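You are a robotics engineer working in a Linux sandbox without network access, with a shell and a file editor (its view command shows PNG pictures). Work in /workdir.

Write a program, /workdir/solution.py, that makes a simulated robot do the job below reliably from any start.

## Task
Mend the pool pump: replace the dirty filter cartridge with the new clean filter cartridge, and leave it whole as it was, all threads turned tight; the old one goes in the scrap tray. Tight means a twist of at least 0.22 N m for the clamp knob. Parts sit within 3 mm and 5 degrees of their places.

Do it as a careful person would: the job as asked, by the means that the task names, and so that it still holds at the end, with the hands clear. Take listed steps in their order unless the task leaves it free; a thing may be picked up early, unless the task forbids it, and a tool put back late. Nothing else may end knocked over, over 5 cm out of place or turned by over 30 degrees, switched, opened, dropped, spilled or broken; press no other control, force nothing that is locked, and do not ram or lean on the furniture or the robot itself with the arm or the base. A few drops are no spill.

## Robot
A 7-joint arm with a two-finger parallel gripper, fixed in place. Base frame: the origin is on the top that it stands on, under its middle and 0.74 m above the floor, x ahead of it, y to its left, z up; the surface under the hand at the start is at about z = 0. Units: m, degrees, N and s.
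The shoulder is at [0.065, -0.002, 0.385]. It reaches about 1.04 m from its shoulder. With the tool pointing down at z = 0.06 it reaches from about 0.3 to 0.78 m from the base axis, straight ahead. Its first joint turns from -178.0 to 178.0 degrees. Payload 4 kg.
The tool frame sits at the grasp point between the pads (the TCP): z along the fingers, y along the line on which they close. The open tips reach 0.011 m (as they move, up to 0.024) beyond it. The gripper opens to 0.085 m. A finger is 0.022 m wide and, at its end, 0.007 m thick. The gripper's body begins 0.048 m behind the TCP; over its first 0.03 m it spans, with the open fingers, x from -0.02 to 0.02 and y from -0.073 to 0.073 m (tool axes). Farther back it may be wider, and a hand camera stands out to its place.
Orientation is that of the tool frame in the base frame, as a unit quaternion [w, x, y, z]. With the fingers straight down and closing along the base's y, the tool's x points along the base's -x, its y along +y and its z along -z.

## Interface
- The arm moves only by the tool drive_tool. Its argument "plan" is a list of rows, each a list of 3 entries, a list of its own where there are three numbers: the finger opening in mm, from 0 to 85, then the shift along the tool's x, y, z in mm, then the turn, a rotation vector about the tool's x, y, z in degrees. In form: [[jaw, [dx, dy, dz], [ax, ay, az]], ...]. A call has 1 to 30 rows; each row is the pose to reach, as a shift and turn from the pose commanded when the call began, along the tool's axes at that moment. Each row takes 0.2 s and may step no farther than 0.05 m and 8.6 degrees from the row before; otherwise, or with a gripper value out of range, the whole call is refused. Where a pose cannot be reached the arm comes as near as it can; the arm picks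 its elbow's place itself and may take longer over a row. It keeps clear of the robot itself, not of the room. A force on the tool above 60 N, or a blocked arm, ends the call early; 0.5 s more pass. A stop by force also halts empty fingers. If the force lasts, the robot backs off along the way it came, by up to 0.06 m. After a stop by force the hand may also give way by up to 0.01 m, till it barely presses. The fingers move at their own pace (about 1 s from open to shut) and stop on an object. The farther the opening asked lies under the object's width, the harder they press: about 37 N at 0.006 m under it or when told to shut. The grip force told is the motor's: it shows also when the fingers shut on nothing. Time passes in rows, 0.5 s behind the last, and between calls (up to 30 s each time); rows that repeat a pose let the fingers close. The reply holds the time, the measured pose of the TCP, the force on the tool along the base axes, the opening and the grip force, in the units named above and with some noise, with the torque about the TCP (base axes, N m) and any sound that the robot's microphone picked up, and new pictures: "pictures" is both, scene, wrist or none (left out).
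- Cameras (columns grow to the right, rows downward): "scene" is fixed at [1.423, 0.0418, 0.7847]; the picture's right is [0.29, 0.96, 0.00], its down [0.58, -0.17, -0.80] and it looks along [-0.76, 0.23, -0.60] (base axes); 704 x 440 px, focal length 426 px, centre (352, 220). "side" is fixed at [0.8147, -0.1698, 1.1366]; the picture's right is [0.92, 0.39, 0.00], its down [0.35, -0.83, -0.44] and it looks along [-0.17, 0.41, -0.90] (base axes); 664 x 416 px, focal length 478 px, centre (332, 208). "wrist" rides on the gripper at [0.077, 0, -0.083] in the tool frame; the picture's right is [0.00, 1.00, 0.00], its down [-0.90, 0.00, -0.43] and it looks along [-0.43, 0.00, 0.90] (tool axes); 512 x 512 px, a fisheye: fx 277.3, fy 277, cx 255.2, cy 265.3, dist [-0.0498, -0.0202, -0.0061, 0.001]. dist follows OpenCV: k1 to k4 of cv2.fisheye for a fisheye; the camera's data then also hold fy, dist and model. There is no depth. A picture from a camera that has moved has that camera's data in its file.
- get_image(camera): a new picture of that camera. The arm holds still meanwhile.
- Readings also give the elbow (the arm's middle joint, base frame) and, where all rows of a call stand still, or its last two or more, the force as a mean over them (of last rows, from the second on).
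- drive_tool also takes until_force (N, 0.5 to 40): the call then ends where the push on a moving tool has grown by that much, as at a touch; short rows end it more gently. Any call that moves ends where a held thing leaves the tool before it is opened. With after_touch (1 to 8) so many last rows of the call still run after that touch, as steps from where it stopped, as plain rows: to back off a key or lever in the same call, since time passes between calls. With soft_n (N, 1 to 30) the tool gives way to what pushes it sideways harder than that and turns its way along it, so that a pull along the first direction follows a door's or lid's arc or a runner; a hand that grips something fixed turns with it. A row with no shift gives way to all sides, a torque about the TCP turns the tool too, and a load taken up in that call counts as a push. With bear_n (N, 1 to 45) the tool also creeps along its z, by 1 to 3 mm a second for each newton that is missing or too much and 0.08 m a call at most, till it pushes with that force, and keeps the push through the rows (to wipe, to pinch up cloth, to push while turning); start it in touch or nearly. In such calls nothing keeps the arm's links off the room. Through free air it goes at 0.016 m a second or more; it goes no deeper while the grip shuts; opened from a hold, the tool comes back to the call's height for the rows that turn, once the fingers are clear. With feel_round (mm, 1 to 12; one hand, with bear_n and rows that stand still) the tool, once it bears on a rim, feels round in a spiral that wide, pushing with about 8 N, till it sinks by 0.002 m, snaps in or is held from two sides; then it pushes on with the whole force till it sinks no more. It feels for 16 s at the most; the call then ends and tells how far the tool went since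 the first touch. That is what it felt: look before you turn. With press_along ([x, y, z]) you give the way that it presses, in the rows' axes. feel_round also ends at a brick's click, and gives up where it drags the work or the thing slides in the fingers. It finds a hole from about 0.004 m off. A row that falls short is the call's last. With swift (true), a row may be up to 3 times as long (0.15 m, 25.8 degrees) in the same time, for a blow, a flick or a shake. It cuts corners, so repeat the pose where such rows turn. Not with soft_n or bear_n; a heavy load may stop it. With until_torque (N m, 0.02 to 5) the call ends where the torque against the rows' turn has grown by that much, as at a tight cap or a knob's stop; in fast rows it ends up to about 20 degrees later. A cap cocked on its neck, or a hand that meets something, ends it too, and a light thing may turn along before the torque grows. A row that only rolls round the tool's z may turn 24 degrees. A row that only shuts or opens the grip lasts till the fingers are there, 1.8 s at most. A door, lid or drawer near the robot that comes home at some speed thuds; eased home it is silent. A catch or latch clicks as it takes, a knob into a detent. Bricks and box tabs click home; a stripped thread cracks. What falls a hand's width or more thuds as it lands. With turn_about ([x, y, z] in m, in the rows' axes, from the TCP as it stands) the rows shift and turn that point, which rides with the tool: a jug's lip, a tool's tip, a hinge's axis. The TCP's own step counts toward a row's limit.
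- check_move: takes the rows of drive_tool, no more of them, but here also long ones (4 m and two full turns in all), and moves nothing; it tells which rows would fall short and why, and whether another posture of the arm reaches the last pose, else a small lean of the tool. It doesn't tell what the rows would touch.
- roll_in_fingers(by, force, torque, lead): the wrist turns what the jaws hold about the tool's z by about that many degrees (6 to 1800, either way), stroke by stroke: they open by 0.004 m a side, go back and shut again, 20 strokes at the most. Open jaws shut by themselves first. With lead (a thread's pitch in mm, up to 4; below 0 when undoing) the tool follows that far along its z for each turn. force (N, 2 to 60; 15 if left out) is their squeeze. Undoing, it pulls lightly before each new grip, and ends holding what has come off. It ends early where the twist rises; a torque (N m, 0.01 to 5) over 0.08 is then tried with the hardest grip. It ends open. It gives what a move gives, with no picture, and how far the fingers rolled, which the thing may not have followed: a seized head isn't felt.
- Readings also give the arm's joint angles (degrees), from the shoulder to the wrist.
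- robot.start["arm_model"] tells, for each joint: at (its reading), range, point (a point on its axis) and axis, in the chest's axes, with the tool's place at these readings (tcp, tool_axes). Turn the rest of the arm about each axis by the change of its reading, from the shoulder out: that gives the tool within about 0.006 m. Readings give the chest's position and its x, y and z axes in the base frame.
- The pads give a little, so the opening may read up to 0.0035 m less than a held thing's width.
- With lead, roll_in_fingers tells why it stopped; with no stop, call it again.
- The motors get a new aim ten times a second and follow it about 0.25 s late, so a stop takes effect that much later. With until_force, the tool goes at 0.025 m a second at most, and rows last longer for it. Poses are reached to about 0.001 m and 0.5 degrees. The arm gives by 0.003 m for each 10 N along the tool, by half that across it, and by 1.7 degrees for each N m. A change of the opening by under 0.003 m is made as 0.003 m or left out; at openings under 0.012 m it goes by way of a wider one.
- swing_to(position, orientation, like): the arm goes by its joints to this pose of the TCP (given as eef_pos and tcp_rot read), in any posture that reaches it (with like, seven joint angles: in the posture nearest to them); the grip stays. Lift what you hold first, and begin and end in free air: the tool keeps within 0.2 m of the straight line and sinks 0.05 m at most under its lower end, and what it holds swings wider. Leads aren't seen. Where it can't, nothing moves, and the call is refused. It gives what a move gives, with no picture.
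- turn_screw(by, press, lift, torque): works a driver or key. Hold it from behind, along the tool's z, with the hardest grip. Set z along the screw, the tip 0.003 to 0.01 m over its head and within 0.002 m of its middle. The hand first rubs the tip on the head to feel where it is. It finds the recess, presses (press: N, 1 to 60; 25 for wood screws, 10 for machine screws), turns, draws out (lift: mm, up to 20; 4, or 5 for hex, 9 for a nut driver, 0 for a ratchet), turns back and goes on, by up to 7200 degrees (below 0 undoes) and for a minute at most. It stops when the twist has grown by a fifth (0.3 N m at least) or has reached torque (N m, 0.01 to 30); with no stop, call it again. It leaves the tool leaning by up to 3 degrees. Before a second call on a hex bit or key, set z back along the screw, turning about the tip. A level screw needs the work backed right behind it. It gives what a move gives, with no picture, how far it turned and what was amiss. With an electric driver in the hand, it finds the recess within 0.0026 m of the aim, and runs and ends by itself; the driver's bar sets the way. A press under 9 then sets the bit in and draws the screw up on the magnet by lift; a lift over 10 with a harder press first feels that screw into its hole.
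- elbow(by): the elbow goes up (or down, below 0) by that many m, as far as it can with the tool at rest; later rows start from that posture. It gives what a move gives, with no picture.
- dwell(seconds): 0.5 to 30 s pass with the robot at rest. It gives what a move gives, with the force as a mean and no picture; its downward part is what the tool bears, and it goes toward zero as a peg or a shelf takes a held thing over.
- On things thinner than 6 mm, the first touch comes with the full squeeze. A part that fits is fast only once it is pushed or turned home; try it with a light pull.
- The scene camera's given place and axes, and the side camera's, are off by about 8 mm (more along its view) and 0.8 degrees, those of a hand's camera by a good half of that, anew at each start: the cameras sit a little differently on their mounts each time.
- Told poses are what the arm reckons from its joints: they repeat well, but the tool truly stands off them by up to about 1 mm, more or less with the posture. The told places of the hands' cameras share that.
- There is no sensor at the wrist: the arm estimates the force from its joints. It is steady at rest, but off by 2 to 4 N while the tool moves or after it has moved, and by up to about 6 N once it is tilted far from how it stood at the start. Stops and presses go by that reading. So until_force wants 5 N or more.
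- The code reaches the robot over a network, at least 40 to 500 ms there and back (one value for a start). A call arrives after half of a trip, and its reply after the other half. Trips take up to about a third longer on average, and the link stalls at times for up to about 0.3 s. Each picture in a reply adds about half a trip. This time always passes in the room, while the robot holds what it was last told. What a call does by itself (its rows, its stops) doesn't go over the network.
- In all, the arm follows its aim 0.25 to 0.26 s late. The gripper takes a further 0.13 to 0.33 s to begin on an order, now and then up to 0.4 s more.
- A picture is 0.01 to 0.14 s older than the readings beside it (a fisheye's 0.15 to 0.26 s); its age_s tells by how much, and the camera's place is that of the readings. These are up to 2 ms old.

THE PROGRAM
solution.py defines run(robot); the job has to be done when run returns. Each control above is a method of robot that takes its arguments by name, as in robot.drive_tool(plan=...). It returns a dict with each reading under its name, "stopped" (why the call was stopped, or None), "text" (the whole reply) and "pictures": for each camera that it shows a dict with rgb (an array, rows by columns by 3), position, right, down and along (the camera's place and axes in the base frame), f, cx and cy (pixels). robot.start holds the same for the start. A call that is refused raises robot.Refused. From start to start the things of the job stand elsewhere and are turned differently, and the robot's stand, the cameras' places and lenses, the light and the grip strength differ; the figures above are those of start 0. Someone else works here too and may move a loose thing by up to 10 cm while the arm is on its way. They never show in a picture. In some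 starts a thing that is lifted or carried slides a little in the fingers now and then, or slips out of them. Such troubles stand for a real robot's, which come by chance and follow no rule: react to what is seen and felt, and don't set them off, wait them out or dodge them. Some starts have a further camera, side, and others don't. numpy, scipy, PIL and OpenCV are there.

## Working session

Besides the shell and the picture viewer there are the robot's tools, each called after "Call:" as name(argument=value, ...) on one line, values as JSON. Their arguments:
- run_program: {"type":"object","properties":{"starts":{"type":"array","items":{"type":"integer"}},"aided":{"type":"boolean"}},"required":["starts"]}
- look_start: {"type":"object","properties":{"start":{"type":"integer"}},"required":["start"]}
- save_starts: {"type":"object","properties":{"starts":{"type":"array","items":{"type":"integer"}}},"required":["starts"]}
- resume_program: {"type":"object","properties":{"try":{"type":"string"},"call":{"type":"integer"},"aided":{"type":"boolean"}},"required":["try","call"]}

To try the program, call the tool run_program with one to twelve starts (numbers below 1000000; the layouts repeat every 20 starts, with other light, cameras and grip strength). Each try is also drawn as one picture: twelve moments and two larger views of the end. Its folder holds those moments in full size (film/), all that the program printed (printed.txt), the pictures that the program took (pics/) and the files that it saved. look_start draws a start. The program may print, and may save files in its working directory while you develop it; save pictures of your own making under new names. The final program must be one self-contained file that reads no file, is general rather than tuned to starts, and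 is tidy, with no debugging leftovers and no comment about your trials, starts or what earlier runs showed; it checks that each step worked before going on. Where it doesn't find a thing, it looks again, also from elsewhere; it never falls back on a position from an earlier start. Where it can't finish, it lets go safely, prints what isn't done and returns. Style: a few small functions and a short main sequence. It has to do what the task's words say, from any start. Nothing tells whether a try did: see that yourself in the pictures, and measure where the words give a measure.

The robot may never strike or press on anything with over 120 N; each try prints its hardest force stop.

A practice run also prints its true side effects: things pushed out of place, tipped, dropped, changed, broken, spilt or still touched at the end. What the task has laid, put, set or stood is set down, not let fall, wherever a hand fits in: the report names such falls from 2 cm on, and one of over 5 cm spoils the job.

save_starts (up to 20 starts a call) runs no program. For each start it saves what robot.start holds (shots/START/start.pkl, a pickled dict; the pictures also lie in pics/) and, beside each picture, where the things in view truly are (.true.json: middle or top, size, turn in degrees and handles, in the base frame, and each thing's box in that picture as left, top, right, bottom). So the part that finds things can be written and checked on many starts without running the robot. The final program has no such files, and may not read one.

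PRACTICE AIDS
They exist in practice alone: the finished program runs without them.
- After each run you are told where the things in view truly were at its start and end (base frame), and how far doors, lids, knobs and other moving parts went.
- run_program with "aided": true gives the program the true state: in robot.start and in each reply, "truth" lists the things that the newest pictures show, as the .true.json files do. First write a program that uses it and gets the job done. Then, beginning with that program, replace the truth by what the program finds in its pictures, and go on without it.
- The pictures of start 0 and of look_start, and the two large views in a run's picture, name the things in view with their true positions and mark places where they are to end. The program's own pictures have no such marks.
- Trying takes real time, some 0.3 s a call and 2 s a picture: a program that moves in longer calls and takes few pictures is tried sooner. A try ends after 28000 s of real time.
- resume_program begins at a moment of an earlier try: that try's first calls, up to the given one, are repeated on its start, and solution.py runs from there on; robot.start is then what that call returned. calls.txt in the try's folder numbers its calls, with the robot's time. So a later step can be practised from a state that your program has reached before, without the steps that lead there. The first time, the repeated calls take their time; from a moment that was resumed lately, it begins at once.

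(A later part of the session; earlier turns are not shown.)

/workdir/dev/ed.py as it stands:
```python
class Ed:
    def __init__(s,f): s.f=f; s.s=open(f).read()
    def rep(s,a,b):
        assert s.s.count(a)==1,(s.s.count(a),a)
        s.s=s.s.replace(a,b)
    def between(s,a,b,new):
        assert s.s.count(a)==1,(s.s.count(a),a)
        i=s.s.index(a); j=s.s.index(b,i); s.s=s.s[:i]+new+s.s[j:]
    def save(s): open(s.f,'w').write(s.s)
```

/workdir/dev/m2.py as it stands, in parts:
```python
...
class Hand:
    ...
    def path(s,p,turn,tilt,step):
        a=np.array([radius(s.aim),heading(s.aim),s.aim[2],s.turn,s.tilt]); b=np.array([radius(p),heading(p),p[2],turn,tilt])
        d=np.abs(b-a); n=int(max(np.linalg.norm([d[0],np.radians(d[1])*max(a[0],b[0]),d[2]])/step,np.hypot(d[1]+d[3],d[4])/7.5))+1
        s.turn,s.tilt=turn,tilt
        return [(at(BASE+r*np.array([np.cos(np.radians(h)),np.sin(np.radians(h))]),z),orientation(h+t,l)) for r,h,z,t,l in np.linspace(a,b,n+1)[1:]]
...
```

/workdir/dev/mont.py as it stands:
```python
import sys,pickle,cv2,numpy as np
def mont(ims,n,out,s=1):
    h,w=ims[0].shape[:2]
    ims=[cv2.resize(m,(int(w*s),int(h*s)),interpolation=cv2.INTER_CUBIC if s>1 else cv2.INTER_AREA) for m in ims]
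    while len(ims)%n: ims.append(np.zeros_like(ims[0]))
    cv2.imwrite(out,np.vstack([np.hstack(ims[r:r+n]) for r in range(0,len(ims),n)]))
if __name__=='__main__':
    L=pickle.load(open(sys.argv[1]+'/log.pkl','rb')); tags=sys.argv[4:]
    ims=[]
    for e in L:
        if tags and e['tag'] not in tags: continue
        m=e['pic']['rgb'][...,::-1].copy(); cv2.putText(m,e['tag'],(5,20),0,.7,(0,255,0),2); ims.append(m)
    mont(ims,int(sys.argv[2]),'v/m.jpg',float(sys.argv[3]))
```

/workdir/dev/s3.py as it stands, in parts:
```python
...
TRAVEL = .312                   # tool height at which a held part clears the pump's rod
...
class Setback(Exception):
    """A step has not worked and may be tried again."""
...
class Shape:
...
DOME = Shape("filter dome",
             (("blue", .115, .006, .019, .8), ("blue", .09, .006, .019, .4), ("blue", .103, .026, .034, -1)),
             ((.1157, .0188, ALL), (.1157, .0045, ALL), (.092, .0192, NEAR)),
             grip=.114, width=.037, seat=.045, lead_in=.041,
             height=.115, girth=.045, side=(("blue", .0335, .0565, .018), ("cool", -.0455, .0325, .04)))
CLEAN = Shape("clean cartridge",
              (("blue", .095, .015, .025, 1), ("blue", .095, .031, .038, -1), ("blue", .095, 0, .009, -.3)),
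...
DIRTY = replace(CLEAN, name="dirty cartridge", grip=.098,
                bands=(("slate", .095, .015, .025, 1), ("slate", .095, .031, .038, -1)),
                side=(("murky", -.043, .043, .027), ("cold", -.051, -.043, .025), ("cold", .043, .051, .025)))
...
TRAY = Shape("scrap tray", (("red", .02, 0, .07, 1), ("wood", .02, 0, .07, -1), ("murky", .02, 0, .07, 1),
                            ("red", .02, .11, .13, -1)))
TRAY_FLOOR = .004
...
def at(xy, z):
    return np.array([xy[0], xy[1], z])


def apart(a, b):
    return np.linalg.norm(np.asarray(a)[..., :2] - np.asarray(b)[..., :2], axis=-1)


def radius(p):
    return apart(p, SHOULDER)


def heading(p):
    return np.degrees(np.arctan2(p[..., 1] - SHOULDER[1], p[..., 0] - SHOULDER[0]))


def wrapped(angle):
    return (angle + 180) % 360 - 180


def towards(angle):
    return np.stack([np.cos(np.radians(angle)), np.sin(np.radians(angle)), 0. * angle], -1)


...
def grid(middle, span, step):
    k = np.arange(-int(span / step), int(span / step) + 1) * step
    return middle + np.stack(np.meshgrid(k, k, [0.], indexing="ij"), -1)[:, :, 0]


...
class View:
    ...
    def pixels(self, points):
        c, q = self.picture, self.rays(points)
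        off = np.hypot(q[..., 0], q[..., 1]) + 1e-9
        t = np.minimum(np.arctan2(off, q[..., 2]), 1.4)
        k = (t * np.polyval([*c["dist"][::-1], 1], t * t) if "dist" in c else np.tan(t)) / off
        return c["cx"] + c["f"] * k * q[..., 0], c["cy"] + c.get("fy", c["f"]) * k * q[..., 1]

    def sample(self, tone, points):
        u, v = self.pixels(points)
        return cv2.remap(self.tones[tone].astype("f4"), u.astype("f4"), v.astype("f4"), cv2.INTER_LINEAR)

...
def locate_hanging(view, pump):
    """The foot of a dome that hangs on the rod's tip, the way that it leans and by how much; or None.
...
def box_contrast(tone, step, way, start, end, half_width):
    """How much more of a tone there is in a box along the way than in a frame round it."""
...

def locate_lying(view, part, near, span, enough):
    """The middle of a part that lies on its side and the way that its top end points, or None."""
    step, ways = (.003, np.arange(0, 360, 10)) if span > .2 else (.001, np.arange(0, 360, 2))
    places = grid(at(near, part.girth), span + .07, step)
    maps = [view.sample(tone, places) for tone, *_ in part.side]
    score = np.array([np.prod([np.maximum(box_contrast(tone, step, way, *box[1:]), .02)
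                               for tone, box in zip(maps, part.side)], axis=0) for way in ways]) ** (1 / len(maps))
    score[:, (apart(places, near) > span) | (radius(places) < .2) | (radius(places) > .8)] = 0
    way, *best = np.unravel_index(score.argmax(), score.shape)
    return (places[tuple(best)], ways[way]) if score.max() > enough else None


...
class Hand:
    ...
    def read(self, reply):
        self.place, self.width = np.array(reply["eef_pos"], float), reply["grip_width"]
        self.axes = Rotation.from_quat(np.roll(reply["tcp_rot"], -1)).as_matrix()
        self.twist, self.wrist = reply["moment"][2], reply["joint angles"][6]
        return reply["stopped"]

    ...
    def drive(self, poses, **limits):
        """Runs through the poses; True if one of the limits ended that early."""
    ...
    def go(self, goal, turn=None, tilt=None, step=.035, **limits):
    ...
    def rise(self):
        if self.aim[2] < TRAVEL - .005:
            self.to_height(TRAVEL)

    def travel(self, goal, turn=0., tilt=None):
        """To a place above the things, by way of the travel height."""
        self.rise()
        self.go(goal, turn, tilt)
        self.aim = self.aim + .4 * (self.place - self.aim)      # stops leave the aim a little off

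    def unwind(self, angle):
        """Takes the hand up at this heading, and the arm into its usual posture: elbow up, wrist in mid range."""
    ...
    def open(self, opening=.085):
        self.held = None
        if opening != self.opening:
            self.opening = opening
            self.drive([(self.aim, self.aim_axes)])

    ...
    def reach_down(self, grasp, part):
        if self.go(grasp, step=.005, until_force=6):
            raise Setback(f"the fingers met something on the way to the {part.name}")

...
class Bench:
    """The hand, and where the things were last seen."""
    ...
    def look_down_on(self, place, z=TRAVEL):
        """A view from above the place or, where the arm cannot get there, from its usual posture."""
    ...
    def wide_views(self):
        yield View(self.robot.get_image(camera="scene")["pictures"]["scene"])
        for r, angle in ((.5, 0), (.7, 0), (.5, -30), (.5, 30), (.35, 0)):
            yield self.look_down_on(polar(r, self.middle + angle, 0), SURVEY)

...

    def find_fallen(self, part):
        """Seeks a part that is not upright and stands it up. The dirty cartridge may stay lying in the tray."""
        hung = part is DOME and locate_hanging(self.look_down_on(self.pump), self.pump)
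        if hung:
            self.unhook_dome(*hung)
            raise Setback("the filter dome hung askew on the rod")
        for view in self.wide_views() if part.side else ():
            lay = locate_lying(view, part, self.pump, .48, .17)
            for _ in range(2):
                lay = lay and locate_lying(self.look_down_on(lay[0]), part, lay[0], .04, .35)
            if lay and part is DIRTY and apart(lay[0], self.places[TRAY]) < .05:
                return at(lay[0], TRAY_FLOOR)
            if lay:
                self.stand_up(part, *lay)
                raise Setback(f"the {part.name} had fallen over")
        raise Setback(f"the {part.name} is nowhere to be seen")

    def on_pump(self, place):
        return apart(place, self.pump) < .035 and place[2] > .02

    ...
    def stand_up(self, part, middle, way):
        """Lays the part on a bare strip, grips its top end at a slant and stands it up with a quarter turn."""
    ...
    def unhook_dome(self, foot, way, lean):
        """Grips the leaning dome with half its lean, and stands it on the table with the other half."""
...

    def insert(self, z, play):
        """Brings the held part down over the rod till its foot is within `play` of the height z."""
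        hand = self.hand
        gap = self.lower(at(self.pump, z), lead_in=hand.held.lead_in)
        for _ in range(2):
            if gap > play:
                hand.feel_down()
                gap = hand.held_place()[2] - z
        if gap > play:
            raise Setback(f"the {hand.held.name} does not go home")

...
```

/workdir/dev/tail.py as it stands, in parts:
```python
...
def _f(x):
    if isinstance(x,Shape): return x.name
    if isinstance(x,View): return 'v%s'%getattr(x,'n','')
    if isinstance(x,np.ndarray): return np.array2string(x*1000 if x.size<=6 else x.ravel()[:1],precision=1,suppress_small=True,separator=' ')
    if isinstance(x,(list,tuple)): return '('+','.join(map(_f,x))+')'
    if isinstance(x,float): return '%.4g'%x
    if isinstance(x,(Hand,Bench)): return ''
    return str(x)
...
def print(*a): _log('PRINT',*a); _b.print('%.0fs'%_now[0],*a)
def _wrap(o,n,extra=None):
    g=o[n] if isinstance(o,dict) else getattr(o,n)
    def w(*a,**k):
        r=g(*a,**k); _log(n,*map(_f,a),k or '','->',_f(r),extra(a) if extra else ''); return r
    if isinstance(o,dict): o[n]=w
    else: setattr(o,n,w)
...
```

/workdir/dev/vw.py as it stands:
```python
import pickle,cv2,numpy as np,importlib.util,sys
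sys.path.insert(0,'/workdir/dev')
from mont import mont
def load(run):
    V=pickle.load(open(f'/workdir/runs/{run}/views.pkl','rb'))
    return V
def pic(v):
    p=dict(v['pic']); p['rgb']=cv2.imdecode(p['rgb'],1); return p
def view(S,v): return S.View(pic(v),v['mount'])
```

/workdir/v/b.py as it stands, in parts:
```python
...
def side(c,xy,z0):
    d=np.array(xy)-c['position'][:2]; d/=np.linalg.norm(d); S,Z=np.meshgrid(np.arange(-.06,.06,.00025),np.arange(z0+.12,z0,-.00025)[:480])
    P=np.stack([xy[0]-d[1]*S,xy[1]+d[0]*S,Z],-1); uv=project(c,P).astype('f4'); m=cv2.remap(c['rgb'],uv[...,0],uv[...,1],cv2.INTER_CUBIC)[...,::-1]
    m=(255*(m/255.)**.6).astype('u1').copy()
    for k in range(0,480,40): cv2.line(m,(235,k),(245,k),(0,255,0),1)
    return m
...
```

```bash
cd /workdir; cat > /tmp/a.py <<'E'
import sys; sys.path.insert(0,'/workdir/dev')
from vw import *
import s3 as S
V=load('028_start61')
ims=[]
for n in (222,223,249,406):
    v=view(S,V[n]); 
    u,w=v.pixels(np.array([[.195,-.261,.054]]))
    u,w=int(u[0]),int(w[0]); im=pic(V[n])['rgb']
    R=40 if n==222 else 90
    im=cv2.copyMakeBorder(im,R,R,R,R,cv2.BORDER_CONSTANT)[w:w+2*R,u:u+2*R]
    ims.append(cv2.resize(im[...,::-1],(450,450),interpolation=cv2.INTER_CUBIC)); print(n,v.eye,V[n]['t'])
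cv2.imwrite('/workdir/v/m.jpg',np.hstack(ims))
E
python3 /tmp/a.py; grep -n "PRINT" runs/028_start61/trace.txt | head -60
```

```text
222 [ 0.6457 -1.1305  1.1713] 1135.9
223 [ 0.19316653 -0.31002241  0.39650816] 1141.2
249 [ 0.19063184 -0.30819312  0.39524753] 1247.7
406 [ 0.19169228 -0.30851807  0.39518225] 1917.8
75: 169.9 PRINT Setback: the filter dome slipped out of the fingers.
151: 264.3 PRINT Setback: TEST drop filter dome z 0.312 off [-1.1 -2.8 -0. ] pump [ 511.2 -124.1    0. ] {'centre': [0.514, -0.123, 0.142], 'tilt': 14}.
226: 358.8 PRINT Setback: TEST drop filter dome z 0.312 off [-3.6 -2.2 -0. ] pump [ 511.2 -124.1    0. ] {'centre': [0.522, -0.107, 0.129], 'tilt': 31}.
297: 466.2 PRINT Setback: the filter dome hung askew on the rod.
316: 495.2 PRINT Setback: the dirty cartridge slipped out of the fingers.
333: 524.6 PRINT Setback: TEST drop dirty cartridge z 0.213 off [-3.9  4.2  0. ] pump [ 511.3 -123.6    0. ] {'centre': [0.512, -0.124, 0.078], 'tilt': 0}.
349: 553.2 PRINT Setback: the dirty cartridge slipped out of the fingers.
365: 582.9 PRINT Setback: TEST drop dirty cartridge z 0.221 off [ 5.9 -2.2  0. ] pump [ 510.9 -123.     0. ] {'centre': [0.512, -0.124, 0.078], 'tilt': 0}.
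401: 646.8 PRINT Setback: the clean cartridge has moved.
421: 685.5 PRINT Setback: TEST drop clean cartridge z 0.270 off [-0.8  2.6 -0. ] pump [ 511.2 -123.7    0. ] {'centre': [0.513, -0.124, 0.078], 'tilt': 0}.
444: 728.2 PRINT Setback: TEST drop filter dome z 0.270 off [-9.2 -6.2 -0. ] pump [ 511.4 -124.     0. ] {'centre': [0.496, -0.134, 0.129], 'tilt': 31}.
496: 818.1 PRINT Setback: the filter dome hung askew on the rod.
514: 854.2 PRINT Setback: TEST drop filter dome z 0.273 off [-0.7 -2.8 -0. ] pump [ 511.  -123.9    0. ] {'centre': [0.512, -0.122, 0.143], 'tilt': 12}.
584: 943.1 PRINT Setback: TEST drop filter dome z 0.310 off [-1.9 -6.4 -0. ] pump [ 511.  -123.9    0. ] {'centre': [0.509, -0.143, 0.128], 'tilt': 31}.
639:1032.9 PRINT Setback: the filter dome hung askew on the rod.
657:1059.8 PRINT Setback: the filter dome slipped out of the fingers.
712:1170.6 PRINT Setback: the fingers met something on the way to the filter dome.
767:1278.1 PRINT Setback: the fingers met something on the way to the filter dome.
825:1388.0 PRINT Setback: the fingers met something on the way to the filter dome.
881:1504.4 PRINT Setback: the fingers met something on the way to the filter dome.
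942:1618.4 PRINT Setback: the fingers met something on the way to the filter dome.
994:1728.8 PRINT Setback: the fingers met something on the way to the filter dome.
1049:1838.3 PRINT Setback: the fingers met something on the way to the filter dome.
1107:1948.0 PRINT Setback: the fingers met something on the way to the filter dome.
1109:1954.2 PRINT Not done: put the dome back; set the knob on its thread; turn the knob tight.
```

View /workdir/v/m.jpg

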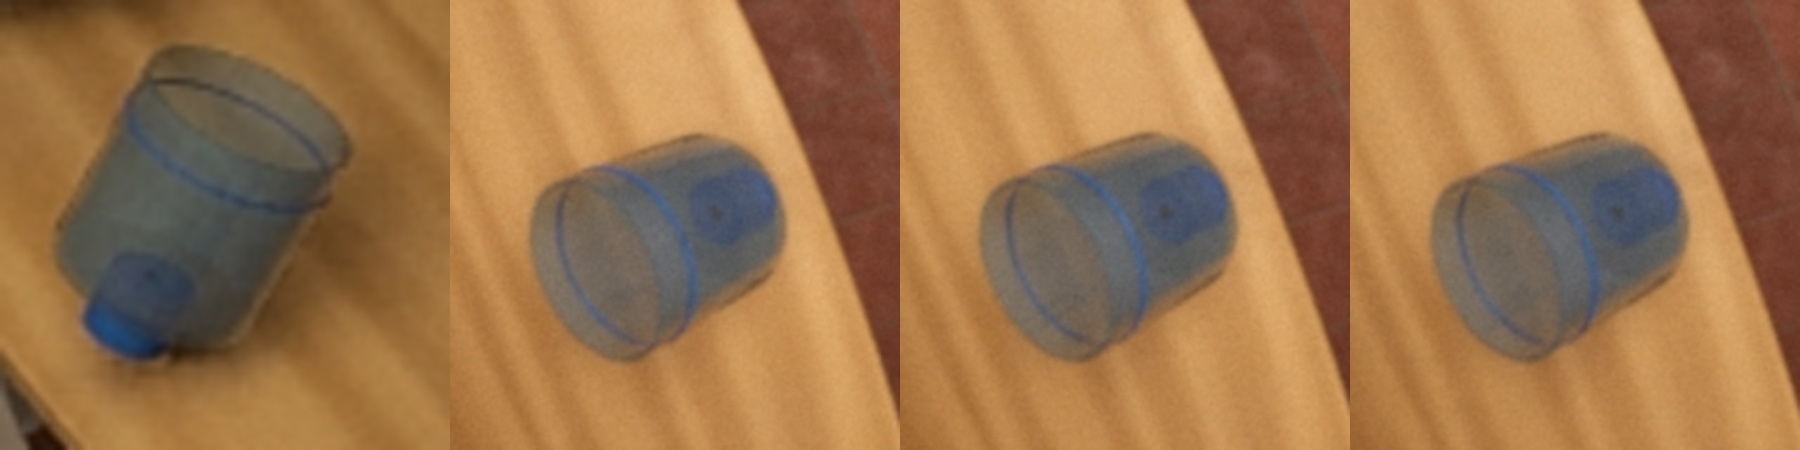

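```bash
cd /workdir; cp dev/s3.py dev/s3_backup2.py; cat > /tmp/a.py <<'E'
import sys; sys.path.insert(0,'/workdir/dev')
from vw import *
import s3 as S
from dataclasses import replace
V=load('028_start61')
pump=np.array([.511,-.124,0]); true=np.array([.195,-.261,.054])
def sc(view, part, near, span, mask=True):
    step, ways = (.003, np.arange(0, 360, 10)) if span > .2 else (.001, np.arange(0, 360, 4))
    places = S.grid(S.at(near, part.girth), span + .07, step)
    maps = [view.sample(tone, places) for tone, *_ in part.side]
    each=np.array([[np.maximum(S.box_contrast(tone, step, way, *box[1:]), .02) for tone, box in zip(maps, part.side)] for way in ways])
    score=each.prod(1)**(1/len(maps))
    score[:, (S.apart(places, near) > span) | (S.radius(places) < .2) | (S.radius(places) > .8)] = 0
    if span>.2 and mask: score[:, S.apart(places,near)<.07]=0
    way, *best = np.unravel_index(score.argmax(), score.shape)
    return '%.2f %s way %d %s'%(score.max(), (places[tuple(best)]*1000).round(), ways[way], each[way,:,best[0],best[1]].round(2))
T={'lying':S.DOME,
 'blue+cold':replace(S.DOME,side=(("blue",.012,.05,.018),("cold",-.07,.055,.04))),
 'cool+cold':replace(S.DOME,side=(("cool",-.01,.05,.025),("cold",-.07,.055,.04))),
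 'blue+cold2':replace(S.DOME,side=(("blue",.015,.045,.014),("cold",-.062,.05,.04))),
}
for n in range(222,229):
    v=view(S,V[n]); print(n,v.eye.round(2))
    for k,p in T.items():
        print('   ',k,'| wide',sc(v,p,pump,.48),'| fine',sc(v,p,true,.04))
E
python3 /tmp/a.py; sed -n 657,712p runs/028_start61/trace.txt | cut -c1-170 | grep -v "   fit"
```

```text
222 [ 0.65 -1.13  1.17]
    lying | wide 0.53 [ 169. -262.   45.] way 260 [0.53 0.52] | fine 0.54 [ 171. -261.   45.] way 256 [0.54 0.54]
    blue+cold | wide 0.53 [ 175. -265.   45.] way 250 [0.5  0.56] | fine 0.54 [ 174. -266.   45.] way 252 [0.52 0.57]
    cool+cold | wide 0.51 [ 166. -271.   45.] way 270 [0.47 0.55] | fine 0.51 [ 165. -269.   45.] way 272 [0.47 0.56]
    blue+cold2 | wide 0.50 [ 604. -223.   45.] way 300 [0.71 0.35] | fine 0.46 [ 172. -272.   45.] way 252 [0.42 0.51]
223 [ 0.19 -0.31  0.4 ]
    lying | wide 0.36 [595. -88.  45.] way 80 [0.4  0.32] | fine 0.25 [ 196. -253.   45.] way 236 [0.22 0.29]
    blue+cold | wide 0.42 [ 193. -256.   45.] way 230 [0.26 0.69] | fine 0.43 [ 193. -257.   45.] way 232 [0.27 0.68]
    cool+cold | wide 0.55 [ 199. -253.   45.] way 230 [0.46 0.66] | fine 0.56 [ 200. -254.   45.] way 228 [0.48 0.65]
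    blue+cold2 | wide 0.43 [ 442. -109.   45.] way 60 [0.73 0.25] | fine 0.41 [ 190. -261.   45.] way 232 [0.29 0.58]
224 [ 0.54 -0.13  0.48]
    lying | wide 0.12 [442. -85.  45.] way 330 [0.24 0.07] | fine 0.12 [ 156. -254.   45.] way 332 [0.68 0.02]
    blue+cold | wide 0.38 [ 223. -268.   45.] way 190 [0.5  0.28] | fine 0.38 [ 221. -267.   45.] way 192 [0.5  0.29]
    cool+cold | wide 0.42 [325.  68.  45.] way 140 [0.66 0.27] | fine 0.41 [ 189. -288.   45.] way 72 [0.42 0.41]
    blue+cold2 | wide 0.41 [ 223. -268.   45.] way 190 [0.57 0.3 ] | fine 0.42 [ 223. -266.   45.] way 192 [0.58 0.3 ]
225 [ 0.49 -0.11  0.4 ]
    lying | wide 0.19 [ 166. -292.   45.] way 40 [0.42 0.09] | fine 0.19 [ 164. -286.   45.] way 28 [0.38 0.1 ]
    blue+cold | wide 0.47 [ 175. -298.   45.] way 60 [0.63 0.35] | fine 0.48 [ 172. -293.   45.] way 52 [0.61 0.37]
    cool+cold | wide 0.49 [ 172. -280.   45.] way 20 [0.58 0.41] | fine 0.50 [ 184. -286.   45.] way 64 [0.55 0.45]
    blue+cold2 | wide 0.44 [ 172. -286.   45.] way 40 [0.47 0.42] | fine 0.45 [ 170. -286.   45.] way 36 [0.5  0.41]
226 [ 0.49 -0.11  0.4 ]
    lying | wide 0.18 [ 163. -286.   45.] way 30 [0.41 0.07] | fine 0.18 [ 164. -286.   45.] way 28 [0.39 0.08]
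    blue+cold | wide 0.47 [ 172. -292.   45.] way 50 [0.57 0.38] | fine 0.48 [ 170. -292.   45.] way 48 [0.61 0.37]
    cool+cold | wide 0.49 [ 178. -286.   45.] way 50 [0.56 0.43] | fine 0.50 [ 182. -287.   45.] way 60 [0.57 0.43]
    blue+cold2 | wide 0.43 [ 172. -286.   45.] way 40 [0.45 0.42] | fine 0.44 [ 175. -290.   45.] way 48 [0.45 0.43]
227 [ 0.5  -0.12  0.48]
    lying | wide 0.16 [ 163. -292.   45.] way 40 [0.38 0.07] | fine 0.16 [ 161. -282.   45.] way 24 [0.28 0.09]
    blue+cold | wide 0.45 [ 214. -262.   45.] way 200 [0.6  0.34] | fine 0.46 [ 215. -263.   45.] way 200 [0.63 0.33]
    cool+cold | wide 0.50 [ 181. -283.   45.] way 50 [0.46 0.54] | fine 0.51 [ 181. -284.   45.] way 56 [0.48 0.53]
    blue+cold2 | wide 0.44 [ 211. -259.   45.] way 210 [0.55 0.35] | fine 0.45 [ 210. -261.   45.] way 208 [0.54 0.37]
228 [ 0.34 -0.23  0.4 ]
    lying | wide 0.29 [580. -97.  45.] way 170 [0.41 0.21] | fine 0.12 [ 199. -227.   45.] way 252 [0.72 0.02]
    blue+cold | wide 0.52 [ 196. -250.   45.] way 240 [0.62 0.45] | fine 0.53 [ 196. -249.   45.] way 244 [0.65 0.43]
    cool+cold | wide 0.57 [ 190. -262.   45.] way 240 [0.53 0.61] | fine 0.57 [ 190. -262.   45.] way 240 [0.53 0.61]
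    blue+cold2 | wide 0.49 [ 196. -250.   45.] way 240 [0.52 0.47] | fine 0.50 [ 195. -251.   45.] way 240 [0.51 0.48]
1059.8 PRINT Setback: the filter dome slipped out of the fingers.
1061.5 open   -> None w 85.3 Mz 0.00
1069.6 measure v202 filter dome [ 213.8 -261.1    0. ]  -> None 
1069.6 locate v202 filter dome [ 331.8 -207.1    0. ] 0.13  -> None 
1072.7 measure v203 filter dome [ 511.4 -121.8   45. ]  -> None 
1072.7 locate v203 filter dome [ 511.4 -123.8   45. ] 0.13  -> None 
1075.0 measure v205 filter dome [ 513.4 -111.8    0. ]  -> None 
1075.0 locate v205 filter dome [ 499.4 -107.8    0. ] 0.13  -> None 
1079.0 locate v206 filter dome [ 619.4 -303.8    0. ] 0.13  -> None 
1084.4 locate v207 filter dome [ 191.4 -343.8    0. ] 0.13  -> None 
1091.1 measure v209 filter dome [ 521.4 -131.8    0. ]  -> None 
1091.1 locate v209 filter dome [ 515.4 -119.8    0. ] 0.13  -> None 
1094.8 measure v210 filter dome [ 191.4 -277.8    0. ]  -> None 
1094.8 locate v210 filter dome [ 239.4 -247.8    0. ] 0.13  -> None 
1103.5 measure v212 filter dome [ 501.4 -127.8    0. ]  -> None 
1103.5 locate v212 filter dome [ 503.4 -123.8    0. ] 0.13  -> None 
1111.7 measure v214 filter dome [ 517.4 -113.8    0. ]  -> None 
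1111.7 locate v214 filter dome [ 515.4 -111.8    0. ] 0.13  -> None 
1118.9 measure v216 filter dome [ 521.4 -131.8    0. ]  -> None 
1118.9 locate v216 filter dome [ 515.4 -131.8    0. ] 0.13  -> None 
1125.7 locate v218 filter dome [ 215.4 -243.8    0. ] 0.13  -> None 
1130.2 measure v219 filter dome [ 507.4 -113.8    0. ]  -> None 
1130.2 locate v219 filter dome [ 511.4 -115.8    0. ] 0.13  -> None 
1132.6 measure v220 filter dome [ 513.4 -113.8    0. ]  -> None 
1132.6 locate v220 filter dome [447.4 -87.8   0. ] 0.13  -> None 
1135.9 locate_lying v222 filter dome [ 511.4 -123.8    0. ] 0.48 0.17  -> ([ 169.4 -261.8   45. ],260) 
1141.2 locate_lying v223 filter dome [ 169.4 -261.8   45. ] 0.04 0.35  -> None 
1146.8 locate_lying v224 filter dome [ 511.4 -123.8    0. ] 0.48 0.17  -> ([ 496.4 -114.8   45. ],120) 
1149.5 locate_lying v225 filter dome [ 496.4 -114.8   45. ] 0.04 0.35  -> ([ 499.4 -110.8   45. ],146) 
1152.7 locate_lying v226 filter dome [ 499.4 -110.8   45. ] 0.04 0.35  -> ([ 498.4 -110.8   45. ],146) 
1156.3 bare_strip   -> ([ 341.4 -233.8    0. ],-50) 
1156.3 clear_turn  [457.3 -83.1  49. ] (-22.19)  -> -22.19 
1158.1 open  0.057  -> None w 57.2 Mz -0.02
1170.6 STOP stopped in row 19: the force on the tool changed by as much as was ask [0.4576, -0.083, 0.0806] [1.3, -0.8, 0.1]
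1170.6 PRINT Setback: the fingers met something on the way to the filter dome.
```

```bash
cd /workdir; cat > /tmp/e.py <<'E'
import sys; sys.path.insert(0,'/workdir/dev')
from ed import Ed
e=Ed('/workdir/dev/s3.py')
e.rep('''CLEAN = Shape("clean cartridge",''','''MOUTH_UP = replace(DOME, side=(("cool", -.01, .05, .025), ("cold", -.07, .055, .04)))   # resting on neck and shoulder
CLEAN = Shape("clean cartridge",''')
e.rep('''def locate_lying(view, part, near, span, enough):
    """The middle of a part that lies on its side and the way that its top end points, or None."""''',
'''def locate_lying(view, part, pump, near, span, enough):
    """The middle of a part that lies beside the pump and the way that its top end points, or None."""''')
e.rep('''    score[:, (apart(places, near) > span) | (radius(places) < .2) | (radius(places) > .8)] = 0
''','''    score[:, (apart(places, near) > span) | (apart(places, pump) < .075) | (np.abs(radius(places) - .5) > .3)] = 0
''')
e.between('''    def find_fallen(self, part):''','''    def on_pump(self, place):''','''    def find_lying(self, part, enough):
        for view in self.wide_views():
            lay = locate_lying(view, part, self.pump, self.pump, .48, enough / 2)
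            for _ in range(2):
                lay = lay and locate_lying(self.look_down_on(lay[0]), part, self.pump, lay[0], .04, enough)
            if lay:
                return lay
        return None

    def find_fallen(self, part):
        """Seeks a part that is not upright and stands it up. The dirty cartridge may stay lying in the tray."""
        if part is DOME and (hung := locate_hanging(self.look_down_on(self.pump), self.pump)):
            self.unhook_dome(*hung)
        elif part.side and (lay := self.find_lying(part, .35)):
            if part is DIRTY and apart(lay[0], self.places[TRAY]) < .05:
                return at(lay[0], TRAY_FLOOR)
            self.stand_up(part, *lay)
        elif part is DOME and (lay := self.find_lying(MOUTH_UP, .45)):
            self.tip_dome(*lay)
        else:
            raise Setback(f"the {part.name} is nowhere to be seen")
        raise Setback(f"the {part.name} was not upright")

''')
e.rep('''    def insert(self, z, play):''','''    def tip_dome(self, middle, way):
        """Strokes over a dome that rests mouth up, from its neck on, so that it comes to lie on its side."""
        hand, start = self.hand, at(middle, .12) + .065 * towards(way)
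        hand.open(.04)
        hand.travel(at(start, TRAVEL), wrapped(2 * (way - heading(start))) / 2, 0.)
        hand.reach_down(start, DOME)
        hand.go(start - .09 * towards(way), step=.004, until_force=6)

    def insert(self, z, play):''')
e.save()
E
python3 /tmp/e.py; python3 --version
cat > dev/h7.py <<'E'

def _truth(b,name):
    for _ in range(2):
        T=[t for t in b.robot.get_image(camera='scene')['truth']+b.robot.get_image(camera='wrist')['truth'] if t['name']==name]
        if T: return {k:T[0].get(k) for k in('centre','tilt')}
for _n in('bare_strip','stand_up','tip_dome','find_lying'): _wrap(Bench,_n)
_wrap(globals(),'locate_lying')
TRIES=22
_low=Bench.lower; _todo={}; _rng=[None]
def _lo(b,goal,*a,**k):
    h=b.hand; part=h.held; rng=_rng[0]; key=(part,bool(apart(goal,b.pump)<.02))
    if _todo.get(key,0)>0 and apart(h.place,b.pump)>.1:
        _todo[key]-=1
        h.rise(); way=(goal-h.aim)*(1,1,0); way/=np.linalg.norm(way); v=rng.uniform(.008,.03); tl=rng.uniform(-15,15)
        h.go(h.aim-way*.04,tilt=h.tilt+tl)
        h.opening=.085; h.held=None; h.drive([(h.aim+way*v*i,h.aim_axes) for i in range(1,7)]); b.robot.dwell(seconds=3); h.go(h.aim,tilt=h.tilt-tl); h.unwind(b.middle)
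        raise Setback('TEST drop %s v %.3f tilt %.0f pump %s '%(part.name,v,tl,_f(b.pump))+str(_truth(b,'filter dome')))
    return _low(b,goal,*a,**k)
Bench.lower=_lo
_run0=_run
def _run(robot):
    _rng[0]=np.random.default_rng(int(robot.start['pictures']['wrist']['rgb'].sum()))
    _todo.update({(DOME,True):5}); _run0(robot)
E
cat dev/s3.py dev/tail.py dev/h7.py > solution.py; python3 -c "import ast;ast.parse(open('solution.py').read())"; awk 'length>120' dev/s3.py
```

```text
Python 3.13.15
```

Call:
run_program(starts=[1,4,6,8,11,17], aided=true)

```text
start 1: the program ran to its end; ended at 3453 s after 2610 calls; force stops 0; side effects: pool dome on the floor; picture: runs/029_start1/film.png
truly, at the start (base frame, m): clean filter cartridge middle [0.749, -0.273, 0.048], turned 111.0 degrees; filter dome middle [0.513, -0.124, 0.103], turned -45.0 degrees; clamp knob middle [0.513, -0.124, 0.172], turned -45.0 degrees; dirty filter cartridge middle [0.513, -0.124, 0.078], turned -45.0 degrees; scrap dish top [0.329, 0.06, 0.004], turned -45.0 degrees
truly, at the end (base frame, m): clean filter cartridge middle [0.513, -0.123, 0.078], turned 118.0 degrees; filter dome middle [-0.799, -0.589, -0.695], turned -74.0 degrees; clamp knob middle [0.649, -0.009, 0.012], turned -43.0 degrees; dirty filter cartridge middle [0.334, 0.057, 0.052], turned -18.0 degrees; scrap dish top [0.329, 0.06, 0.004], turned -45.0 degrees; pool pump middle [0.55, -0.162, 0.086], turned -45.0 degrees
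296s Setback: row 1 steps farther than a row can; nothing moved.
451s Setback: the filter dome is nowhere to be seen.
597s Setback: the filter dome is nowhere to be seen.
749s Setback: the filter dome is nowhere to be seen.
898s Setback: the filter dome is nowhere to be seen.
1046s Setback: the filter dome is nowhere to be seen.
1192s Setback: the filter dome is nowhere to be seen.
1343s Setback: the filter dome is nowhere to be seen.
1485s Setback: the filter dome is nowhere to be seen.
1638s Setback: the filter dome is nowhere to be seen.
1794s Setback: the filter dome is nowhere to be seen.
1941s Setback: the filter dome is nowhere to be seen.
2089s Setback: the filter dome is nowhere to be seen.
2237s Setback: the filter dome is nowhere to be seen.
2386s Setback: the filter dome is nowhere to be seen.
2540s Setback: the filter dome is nowhere to be seen.
2688s Setback: the filter dome is nowhere to be seen.
2836s Setback: the filter dome is nowhere to be seen.
2991s Setback: the filter dome is nowhere to be seen.
3144s Setback: the filter dome is nowhere to be seen.
3290s Setback: the filter dome is nowhere to be seen.
3444s Setback: the filter dome is nowhere to be seen.
3451s Not done: put the dome back; set the knob on its thread; turn the knob tight.
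end 3453s feels 0

start 4: the program ran to its end; ended at 4045 s after 2758 calls; force stops 0; side effects: none; picture: runs/029_start4/film.png
truly, at the start (base frame, m): clean filter cartridge middle [0.441, -0.235, 0.048], turned 170.0 degrees; filter dome middle [0.513, -0.124, 0.103], turned -45.0 degrees; clamp knob middle [0.513, -0.124, 0.172], turned -45.0 degrees; dirty filter cartridge middle [0.513, -0.124, 0.078], turned -45.0 degrees; scrap dish top [0.329, 0.06, 0.004], turned -45.0 degrees; scrap tray middle [0.329, 0.06, 0.018], turned -45.0 degrees
truly, at the end (base frame, m): clean filter cartridge middle [0.513, -0.124, 0.078], turned 51.0 degrees; filter dome middle [0.68, -0.64, 0.045], turned 24.0 degrees; clamp knob middle [0.582, 0.05, 0.012], turned -81.0 degrees; dirty filter cartridge middle [0.332, 0.058, 0.052], turned -18.0 degrees; scrap dish top [0.329, 0.06, 0.004], turned -45.0 degrees; pool pump middle [0.55, -0.162, 0.086], turned -45.0 degrees
349s Setback: TEST drop filter dome v 0.020 tilt -2 pump [ 511.5 -123.4    0. ] {'centre': [0.68, -0.64, 0.045], 'tilt': 90}.
528s Setback: the filter dome is nowhere to be seen.
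704s Setback: the filter dome is nowhere to be seen.
876s Setback: the filter dome is nowhere to be seen.
1049s Setback: the filter dome is nowhere to be seen.
1224s Setback: the filter dome is nowhere to be seen.
1399s Setback: the filter dome is nowhere to be seen.
1572s Setback: the filter dome is nowhere to be seen.
1744s Setback: the filter dome is nowhere to be seen.
1919s Setback: the filter dome is nowhere to be seen.
2096s Setback: the filter dome is nowhere to be seen.
2273s Setback: the filter dome is nowhere to be seen.
2451s Setback: the filter dome is nowhere to be seen.
2629s Setback: the filter dome is nowhere to be seen.
2808s Setback: the filter dome is nowhere to be seen.
2980s Setback: the filter dome is nowhere to be seen.
3160s Setback: the filter dome is nowhere to be seen.
3334s Setback: the filter dome is nowhere to be seen.
3510s Setback: the filter dome is nowhere to be seen.
3685s Setback: the filter dome is nowhere to be seen.
3862s Setback: the filter dome is nowhere to be seen.
4036s Setback: the filter dome is nowhere to be seen.
4043s Not done: put the dome back; set the knob on its thread; turn the knob tight.
end 4045s feels 0

start 6: the program ran to its end; ended at 5172 s after 2920 calls; force stops 0; side effects: none; picture: runs/029_start6/film.png
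truly, at the start (base frame, m): clean filter cartridge middle [0.309, 0.206, 0.048], turned -172.0 degrees; filter dome middle [0.275, 0.5, 0.103], turned -90.0 degrees; clamp knob middle [0.275, 0.5, 0.172], turned -90.0 degrees; dirty filter cartridge middle [0.275, 0.5, 0.078], turned -90.0 degrees; scrap dish top [0.275, 0.76, 0.004], turned -90.0 degrees; leaflet middle [0.522, 0.145, 0.133], turned -87.0 degrees
truly, at the end (base frame, m): clean filter cartridge middle [0.275, 0.5, 0.078], turned 125.0 degrees; filter dome middle [0.662, 0.556, 0.045], turned 77.0 degrees; clamp knob middle [0.1, 0.5, 0.012], turned -129.0 degrees; dirty filter cartridge middle [0.268, 0.762, 0.052], turned -82.0 degrees; scrap dish top [0.275, 0.76, 0.004], turned -90.0 degrees; pool pump middle [0.275, 0.446, 0.086], turned -90.0 degrees
332s Setback: the filter dome has moved.
382s Setback: TEST drop filter dome v 0.012 tilt -3 pump [275.8 500.1   0. ] {'centre': [0.662, 0.556, 0.045], 'tilt': 89}.
626s Setback: the filter dome is nowhere to be seen.
863s Setback: the filter dome is nowhere to be seen.
1107s Setback: the filter dome is nowhere to be seen.
1345s Setback: the filter dome is nowhere to be seen.
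1577s Setback: the filter dome is nowhere to be seen.
1820s Setback: the filter dome is nowhere to be seen.
2063s Setback: the filter dome is nowhere to be seen.
2294s Setback: the filter dome is nowhere to be seen.
2537s Setback: the filter dome is nowhere to be seen.
2776s Setback: the filter dome is nowhere to be seen.
3016s Setback: the filter dome is nowhere to be seen.
3258s Setback: the filter dome is nowhere to be seen.
3500s Setback: the filter dome is nowhere to be seen.
3735s Setback: the filter dome is nowhere to be seen.
3968s Setback: the filter dome is nowhere to be seen.
4206s Setback: the filter dome is nowhere to be seen.
4433s Setback: the filter dome is nowhere to be seen.
4679s Setback: the filter dome is nowhere to be seen.
4920s Setback: the filter dome is nowhere to be seen.
5166s Setback: the filter dome is nowhere to be seen.
5170s Not done: put the dome back; set the knob on its thread; turn the knob tight.
end 5172s feels 0

start 8: the program ran to its end; ended at 2562 s after 1738 calls; force stops 0; side effects: none; picture: runs/029_start8/film.png
truly, at the start (base frame, m): clean filter cartridge middle [0.791, 0.221, 0.048], turned 91.0 degrees; filter dome middle [0.5, 0.275, 0.103], turned 0.0 degrees; clamp knob middle [0.5, 0.275, 0.172], turned 0.0 degrees; dirty filter cartridge middle [0.5, 0.275, 0.078], turned 0.0 degrees; scrap dish top [0.24, 0.275, 0.004], turned 0.0 degrees
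truly, at the end (base frame, m): clean filter cartridge middle [0.5, 0.275, 0.078], turned 107.0 degrees; filter dome middle [0.599, 0.478, 0.045], turned -72.0 degrees; clamp knob middle [0.5, 0.1, 0.012], turned -79.0 degrees; dirty filter cartridge middle [0.247, 0.271, 0.052], turned 23.0 degrees; scrap dish top [0.24, 0.275, 0.004], turned 0.0 degrees; pool pump middle [0.554, 0.275, 0.086], turned 0.0 degrees; scrap tray middle [0.24, 0.275, 0.018], turned 0.0 degrees
350s Setback: TEST drop filter dome v 0.023 tilt -2 pump [499.5 273.4   0. ] {'centre': [0.599, 0.478, 0.045], 'tilt': 90}.
448s Setback: the arm did not get where it was sent.
556s Setback: the arm did not get where it was sent.
660s Setback: the arm did not get where it was sent.
764s Setback: the arm did not get where it was sent.
869s Setback: the arm did not get where it was sent.
974s Setback: the arm did not get where it was sent.
1079s Setback: the arm did not get where it was sent.
1185s Setback: the arm did not get where it was sent.
1292s Setback: the arm did not get where it was sent.
1396s Setback: the arm did not get where it was sent.
1505s Setback: the arm did not get where it was sent.
1608s Setback: the arm did not get where it was sent.
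1712s Setback: the arm did not get where it was sent.
1816s Setback: the arm did not get where it was sent.
1922s Setback: the arm did not get where it was sent.
2030s Setback: the arm did not get where it was sent.
2134s Setback: the arm did not get where it was sent.
2243s Setback: the arm did not get where it was sent.
2344s Setback: the arm did not get where it was sent.
2446s Setback: the arm did not get where it was sent.
2552s Setback: the arm did not get where it was sent.
2560s Not done: put the dome back; set the knob on its thread; turn the knob tight.
end 2562s feels 0

start 11: the program ran to its end; ended at 4817 s after 2685 calls; force stops 0; side effects: pool dome on the floor; picture: runs/029_start11/film.png
truly, at the start (base frame, m): clean filter cartridge middle [0.613, -0.3, 0.048], turned -40.0 degrees; filter dome middle [0.477, -0.088, 0.103], turned -45.0 degrees; clamp knob middle [0.477, -0.088, 0.172], turned -45.0 degrees; dirty filter cartridge middle [0.477, -0.088, 0.078], turned -45.0 degrees; scrap dish top [0.293, 0.096, 0.004], turned -45.0 degrees; pool pump middle [0.515, -0.126, 0.086], turned -45.0 degrees
truly, at the end (base frame, m): clean filter cartridge middle [0.478, -0.088, 0.078], turned 113.0 degrees; filter dome middle [0.459, -1.077, -0.695], turned -13.0 degrees; clamp knob middle [0.593, 0.047, 0.012], turned -86.0 degrees; dirty filter cartridge middle [0.297, 0.091, 0.052], turned -12.0 degrees; scrap dish top [0.293, 0.096, 0.004], turned -45.0 degrees; pool pump middle [0.515, -0.126, 0.086], turned -45.0 degrees
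432s Setback: TEST drop filter dome v 0.025 tilt 2 pump [477.1 -88.3   0. ] {'centre': [0.459, -1.077, -0.695], 'tilt': 90}.
637s Setback: the filter dome is nowhere to be seen.
834s Setback: the filter dome is nowhere to be seen.
1040s Setback: the filter dome is nowhere to be seen.
1251s Setback: the filter dome is nowhere to be seen.
1455s Setback: the filter dome is nowhere to be seen.
1661s Setback: the filter dome is nowhere to be seen.
1872s Setback: the filter dome is nowhere to be seen.
2081s Setback: the filter dome is nowhere to be seen.
2280s Setback: the filter dome is nowhere to be seen.
2490s Setback: the filter dome is nowhere to be seen.
2700s Setback: the filter dome is nowhere to be seen.
2909s Setback: the filter dome is nowhere to be seen.
3119s Setback: the filter dome is nowhere to be seen.
3334s Setback: the filter dome is nowhere to be seen.
3540s Setback: the filter dome is nowhere to be seen.
3759s Setback: the filter dome is nowhere to be seen.
3974s Setback: the filter dome is nowhere to be seen.
4174s Setback: the filter dome is nowhere to be seen.
4389s Setback: the filter dome is nowhere to be seen.
4597s Setback: the filter dome is nowhere to be seen.
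4807s Setback: the filter dome is nowhere to be seen.
4814s Not done: put the dome back; set the knob on its thread; turn the knob tight.
end 4817s feels 0

start 17: the program ran to its end; ended at 3177 s after 2321 calls; force stops 0; side effects: none; picture: runs/029_start17/film.png
truly, at the start (base frame, m): clean filter cartridge middle [0.775, 0.236, 0.048], turned 70.0 degrees; filter dome middle [0.4, 0.275, 0.103], turned 0.0 degrees; clamp knob middle [0.4, 0.275, 0.172], turned 0.0 degrees; dirty filter cartridge middle [0.4, 0.275, 0.078], turned 0.0 degrees; scrap dish top [0.14, 0.275, 0.004], turned 0.0 degrees; pool pump middle [0.454, 0.275, 0.086], turned 0.0 degrees
truly, at the end (base frame, m): clean filter cartridge middle [0.4, 0.275, 0.078], turned 90.0 degrees; filter dome middle [0.332, 0.672, 0.054], turned 22.0 degrees; clamp knob middle [0.4, 0.1, 0.012], turned -79.0 degrees; dirty filter cartridge middle [0.126, 0.267, 0.052], turned 37.0 degrees; scrap dish top [0.128, 0.274, 0.004], turned 3.0 degrees; pool pump middle [0.454, 0.275, 0.086], turned 0.0 degrees
315s Setback: TEST drop filter dome v 0.015 tilt 8 pump [400.3 274.9   0. ] {'centre': [0.294, 0.355, 0.045], 'tilt': 90}.
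440s Setback: the filter dome was not upright.
475s Setback: row 1 steps farther than a row can; nothing moved.
616s Setback: the arm did not get where it was sent.
764s Setback: the arm did not get where it was sent.
764s While freeing the hand: the arm did not get where it was sent.
905s Setback: the arm did not get where it was sent.
1050s Setback: the arm did not get where it was sent.
1190s Setback: the arm did not get where it was sent.
1335s Setback: the arm did not get where it was sent.
1469s Setback: the arm did not get where it was sent.
1604s Setback: the arm did not get where it was sent.
1733s Setback: the arm did not get where it was sent.
1877s Setback: the arm did not get where it was sent.
2024s Setback: the arm did not get where it was sent.
2165s Setback: the arm did not get where it was sent.
2312s Setback: the arm did not get where it was sent.
2447s Setback: the arm did not get where it was sent.
2599s Setback: the arm did not get where it was sent.
2731s Setback: the arm did not get where it was sent.
2876s Setback: the arm did not get where it was sent.
3020s Setback: the arm did not get where it was sent.
3169s Setback: the arm did not get where it was sent.
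3176s Not done: put the dome back; set the knob on its thread; turn the knob tight.
end 3177s feels 0
```

```bash
cd /workdir; for d in runs/*; do if grep -q "slipped" $d/printed.txt 2>/dev/null; then echo "== $d: $(grep -c slipped $d/printed.txt)"; grep -A1 "slipped" $d/printed.txt | cut -c1-130; fi; done 2>/dev/null | head -150; head -5 runs/026_start58/calls.txt; ls runs/026_start58
```

```text
== runs/010_start27: 2
191s Setback: the filter dome slipped out of the fingers.
351s Setback: the filter dome slipped out of the fingers.
363s Setback: the filter dome has moved.
== runs/010_start31: 1
216s Setback: the filter dome slipped out of the fingers.
562s The knob withstands 0.49 N m.
== runs/012_start35: 1
357s Setback: the filter dome slipped out of the fingers.
426s Setback: the filter dome is nowhere to be seen.
== runs/012_start36: 1
312s Setback: the filter dome slipped out of the fingers.
417s Setback: the arm did not get where it was sent.
== runs/012_start40: 1
240s Setback: the dirty cartridge slipped out of the fingers.
566s The knob withstands 0.64 N m.
== runs/013_start10: 2
192s the filter dome slipped out of the fingers
208s the filter dome has moved
--
364s the clean cartridge slipped out of the fingers
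400s {'name': 'filter dome', 'centre': [0.228, 0.479, 0.115], 'size': [0.09, 0.09, 0.115], 'yaw': 40.0, 'tilt': 4, 'foot_top_z': [
== runs/014_start13: 1
316s the dirty cartridge slipped out of the fingers
363s {'name': 'filter dome', 'centre': [-0.503, 0.267, -0.695], 'size': [0.09, 0.09, 0.115], 'yaw': 97.0, 'tilt': 90, 'foot_top_z'
== runs/015_start22: 1
486s the filter dome slipped out of the fingers
554s The filter dome has fallen over.
== runs/017_start13: 2
74s the clean cartridge slipped out of the fingers
147s the clean cartridge found nothing to rest on
150s While freeing the hand: the clean cartridge slipped out of the fingers.
155s dropped clean filter cartridge {'centre': [0.037, 0.561, 0.027], 'tilt': 90, 'yaw': 75.0}
== runs/022_start13: 1
137s the clean cartridge slipped out of the fingers
232s the clean cartridge had fallen over
== runs/022_start22: 1
140s the clean cartridge slipped out of the fingers
218s the fingers met something on the way to the clean cartridge
== runs/024_start12: 2
223s Setback: the dirty cartridge slipped out of the fingers.
270s Setback: TEST drop dirty cartridge{'centre': [0.344, 0.061, 0.031], 'tilt': 90, 'yaw': 5.0}.
--
639s Setback: the filter dome slipped out of the fingers.
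865s The knob withstands 0.56 N m.
== runs/024_start9: 2
370s Setback: the dirty cartridge slipped out of the fingers.
514s Setback: the dirty cartridge had fallen over.
543s Setback: the dirty cartridge slipped out of the fingers.
575s Setback: the arm did not get where it was sent.
== runs/025_start19: 1
627s Setback: the filter dome slipped out of the fingers.
856s The knob withstands 0.53 N m.
== runs/026_start58: 1
Setback: the filter dome slipped out of the fingers.
The knob withstands 0.56 N m.
== runs/026_start61: 1
Setback: the filter dome slipped out of the fingers.
Setback: the filter dome has moved.
== runs/028_start13: 1
599s Setback: the clean cartridge slipped out of the fingers.
681s Setback: TEST drop filter dome z 0.270 off [ 2.9  3.9 -0. ] pump [274.9 499.9   0. ] {'centre': [0.274, 0.499, 0.143], 'tilt'
== runs/028_start61: 4
170s Setback: the filter dome slipped out of the fingers.
264s Setback: TEST drop filter dome z 0.312 off [-1.1 -2.8 -0. ] pump [ 511.2 -124.1    0. ] {'centre': [0.514, -0.123, 0.142], 't
--
495s Setback: the dirty cartridge slipped out of the fingers.
525s Setback: TEST drop dirty cartridge z 0.213 off [-3.9  4.2  0. ] pump [ 511.3 -123.6    0. ] {'centre': [0.512, -0.124, 0.078]
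553s Setback: the dirty cartridge slipped out of the fingers.
583s Setback: TEST drop dirty cartridge z 0.221 off [ 5.9 -2.2  0. ] pump [ 510.9 -123.     0. ] {'centre': [0.512, -0.124, 0.078]
--
1060s Setback: the filter dome slipped out of the fingers.
1171s Setback: the fingers met something on the way to the filter dome.
== runs/028_start9: 1
508s Setback: the dirty cartridge slipped out of the fingers.
592s Setback: TEST drop clean cartridge z 0.270 off [-3.3 -1.2 -0. ] pump [274.9 500.1   0. ] {'centre': [0.275, 0.5, 0.078], 'til
1 0.2 s get_image
2 0.6 s get_image
3 6.1 s drive_tool
4 7.4 s dwell
5 7.7 s get_image
calls.txt
film
film.png
pics
printed.txt
solution.py
```

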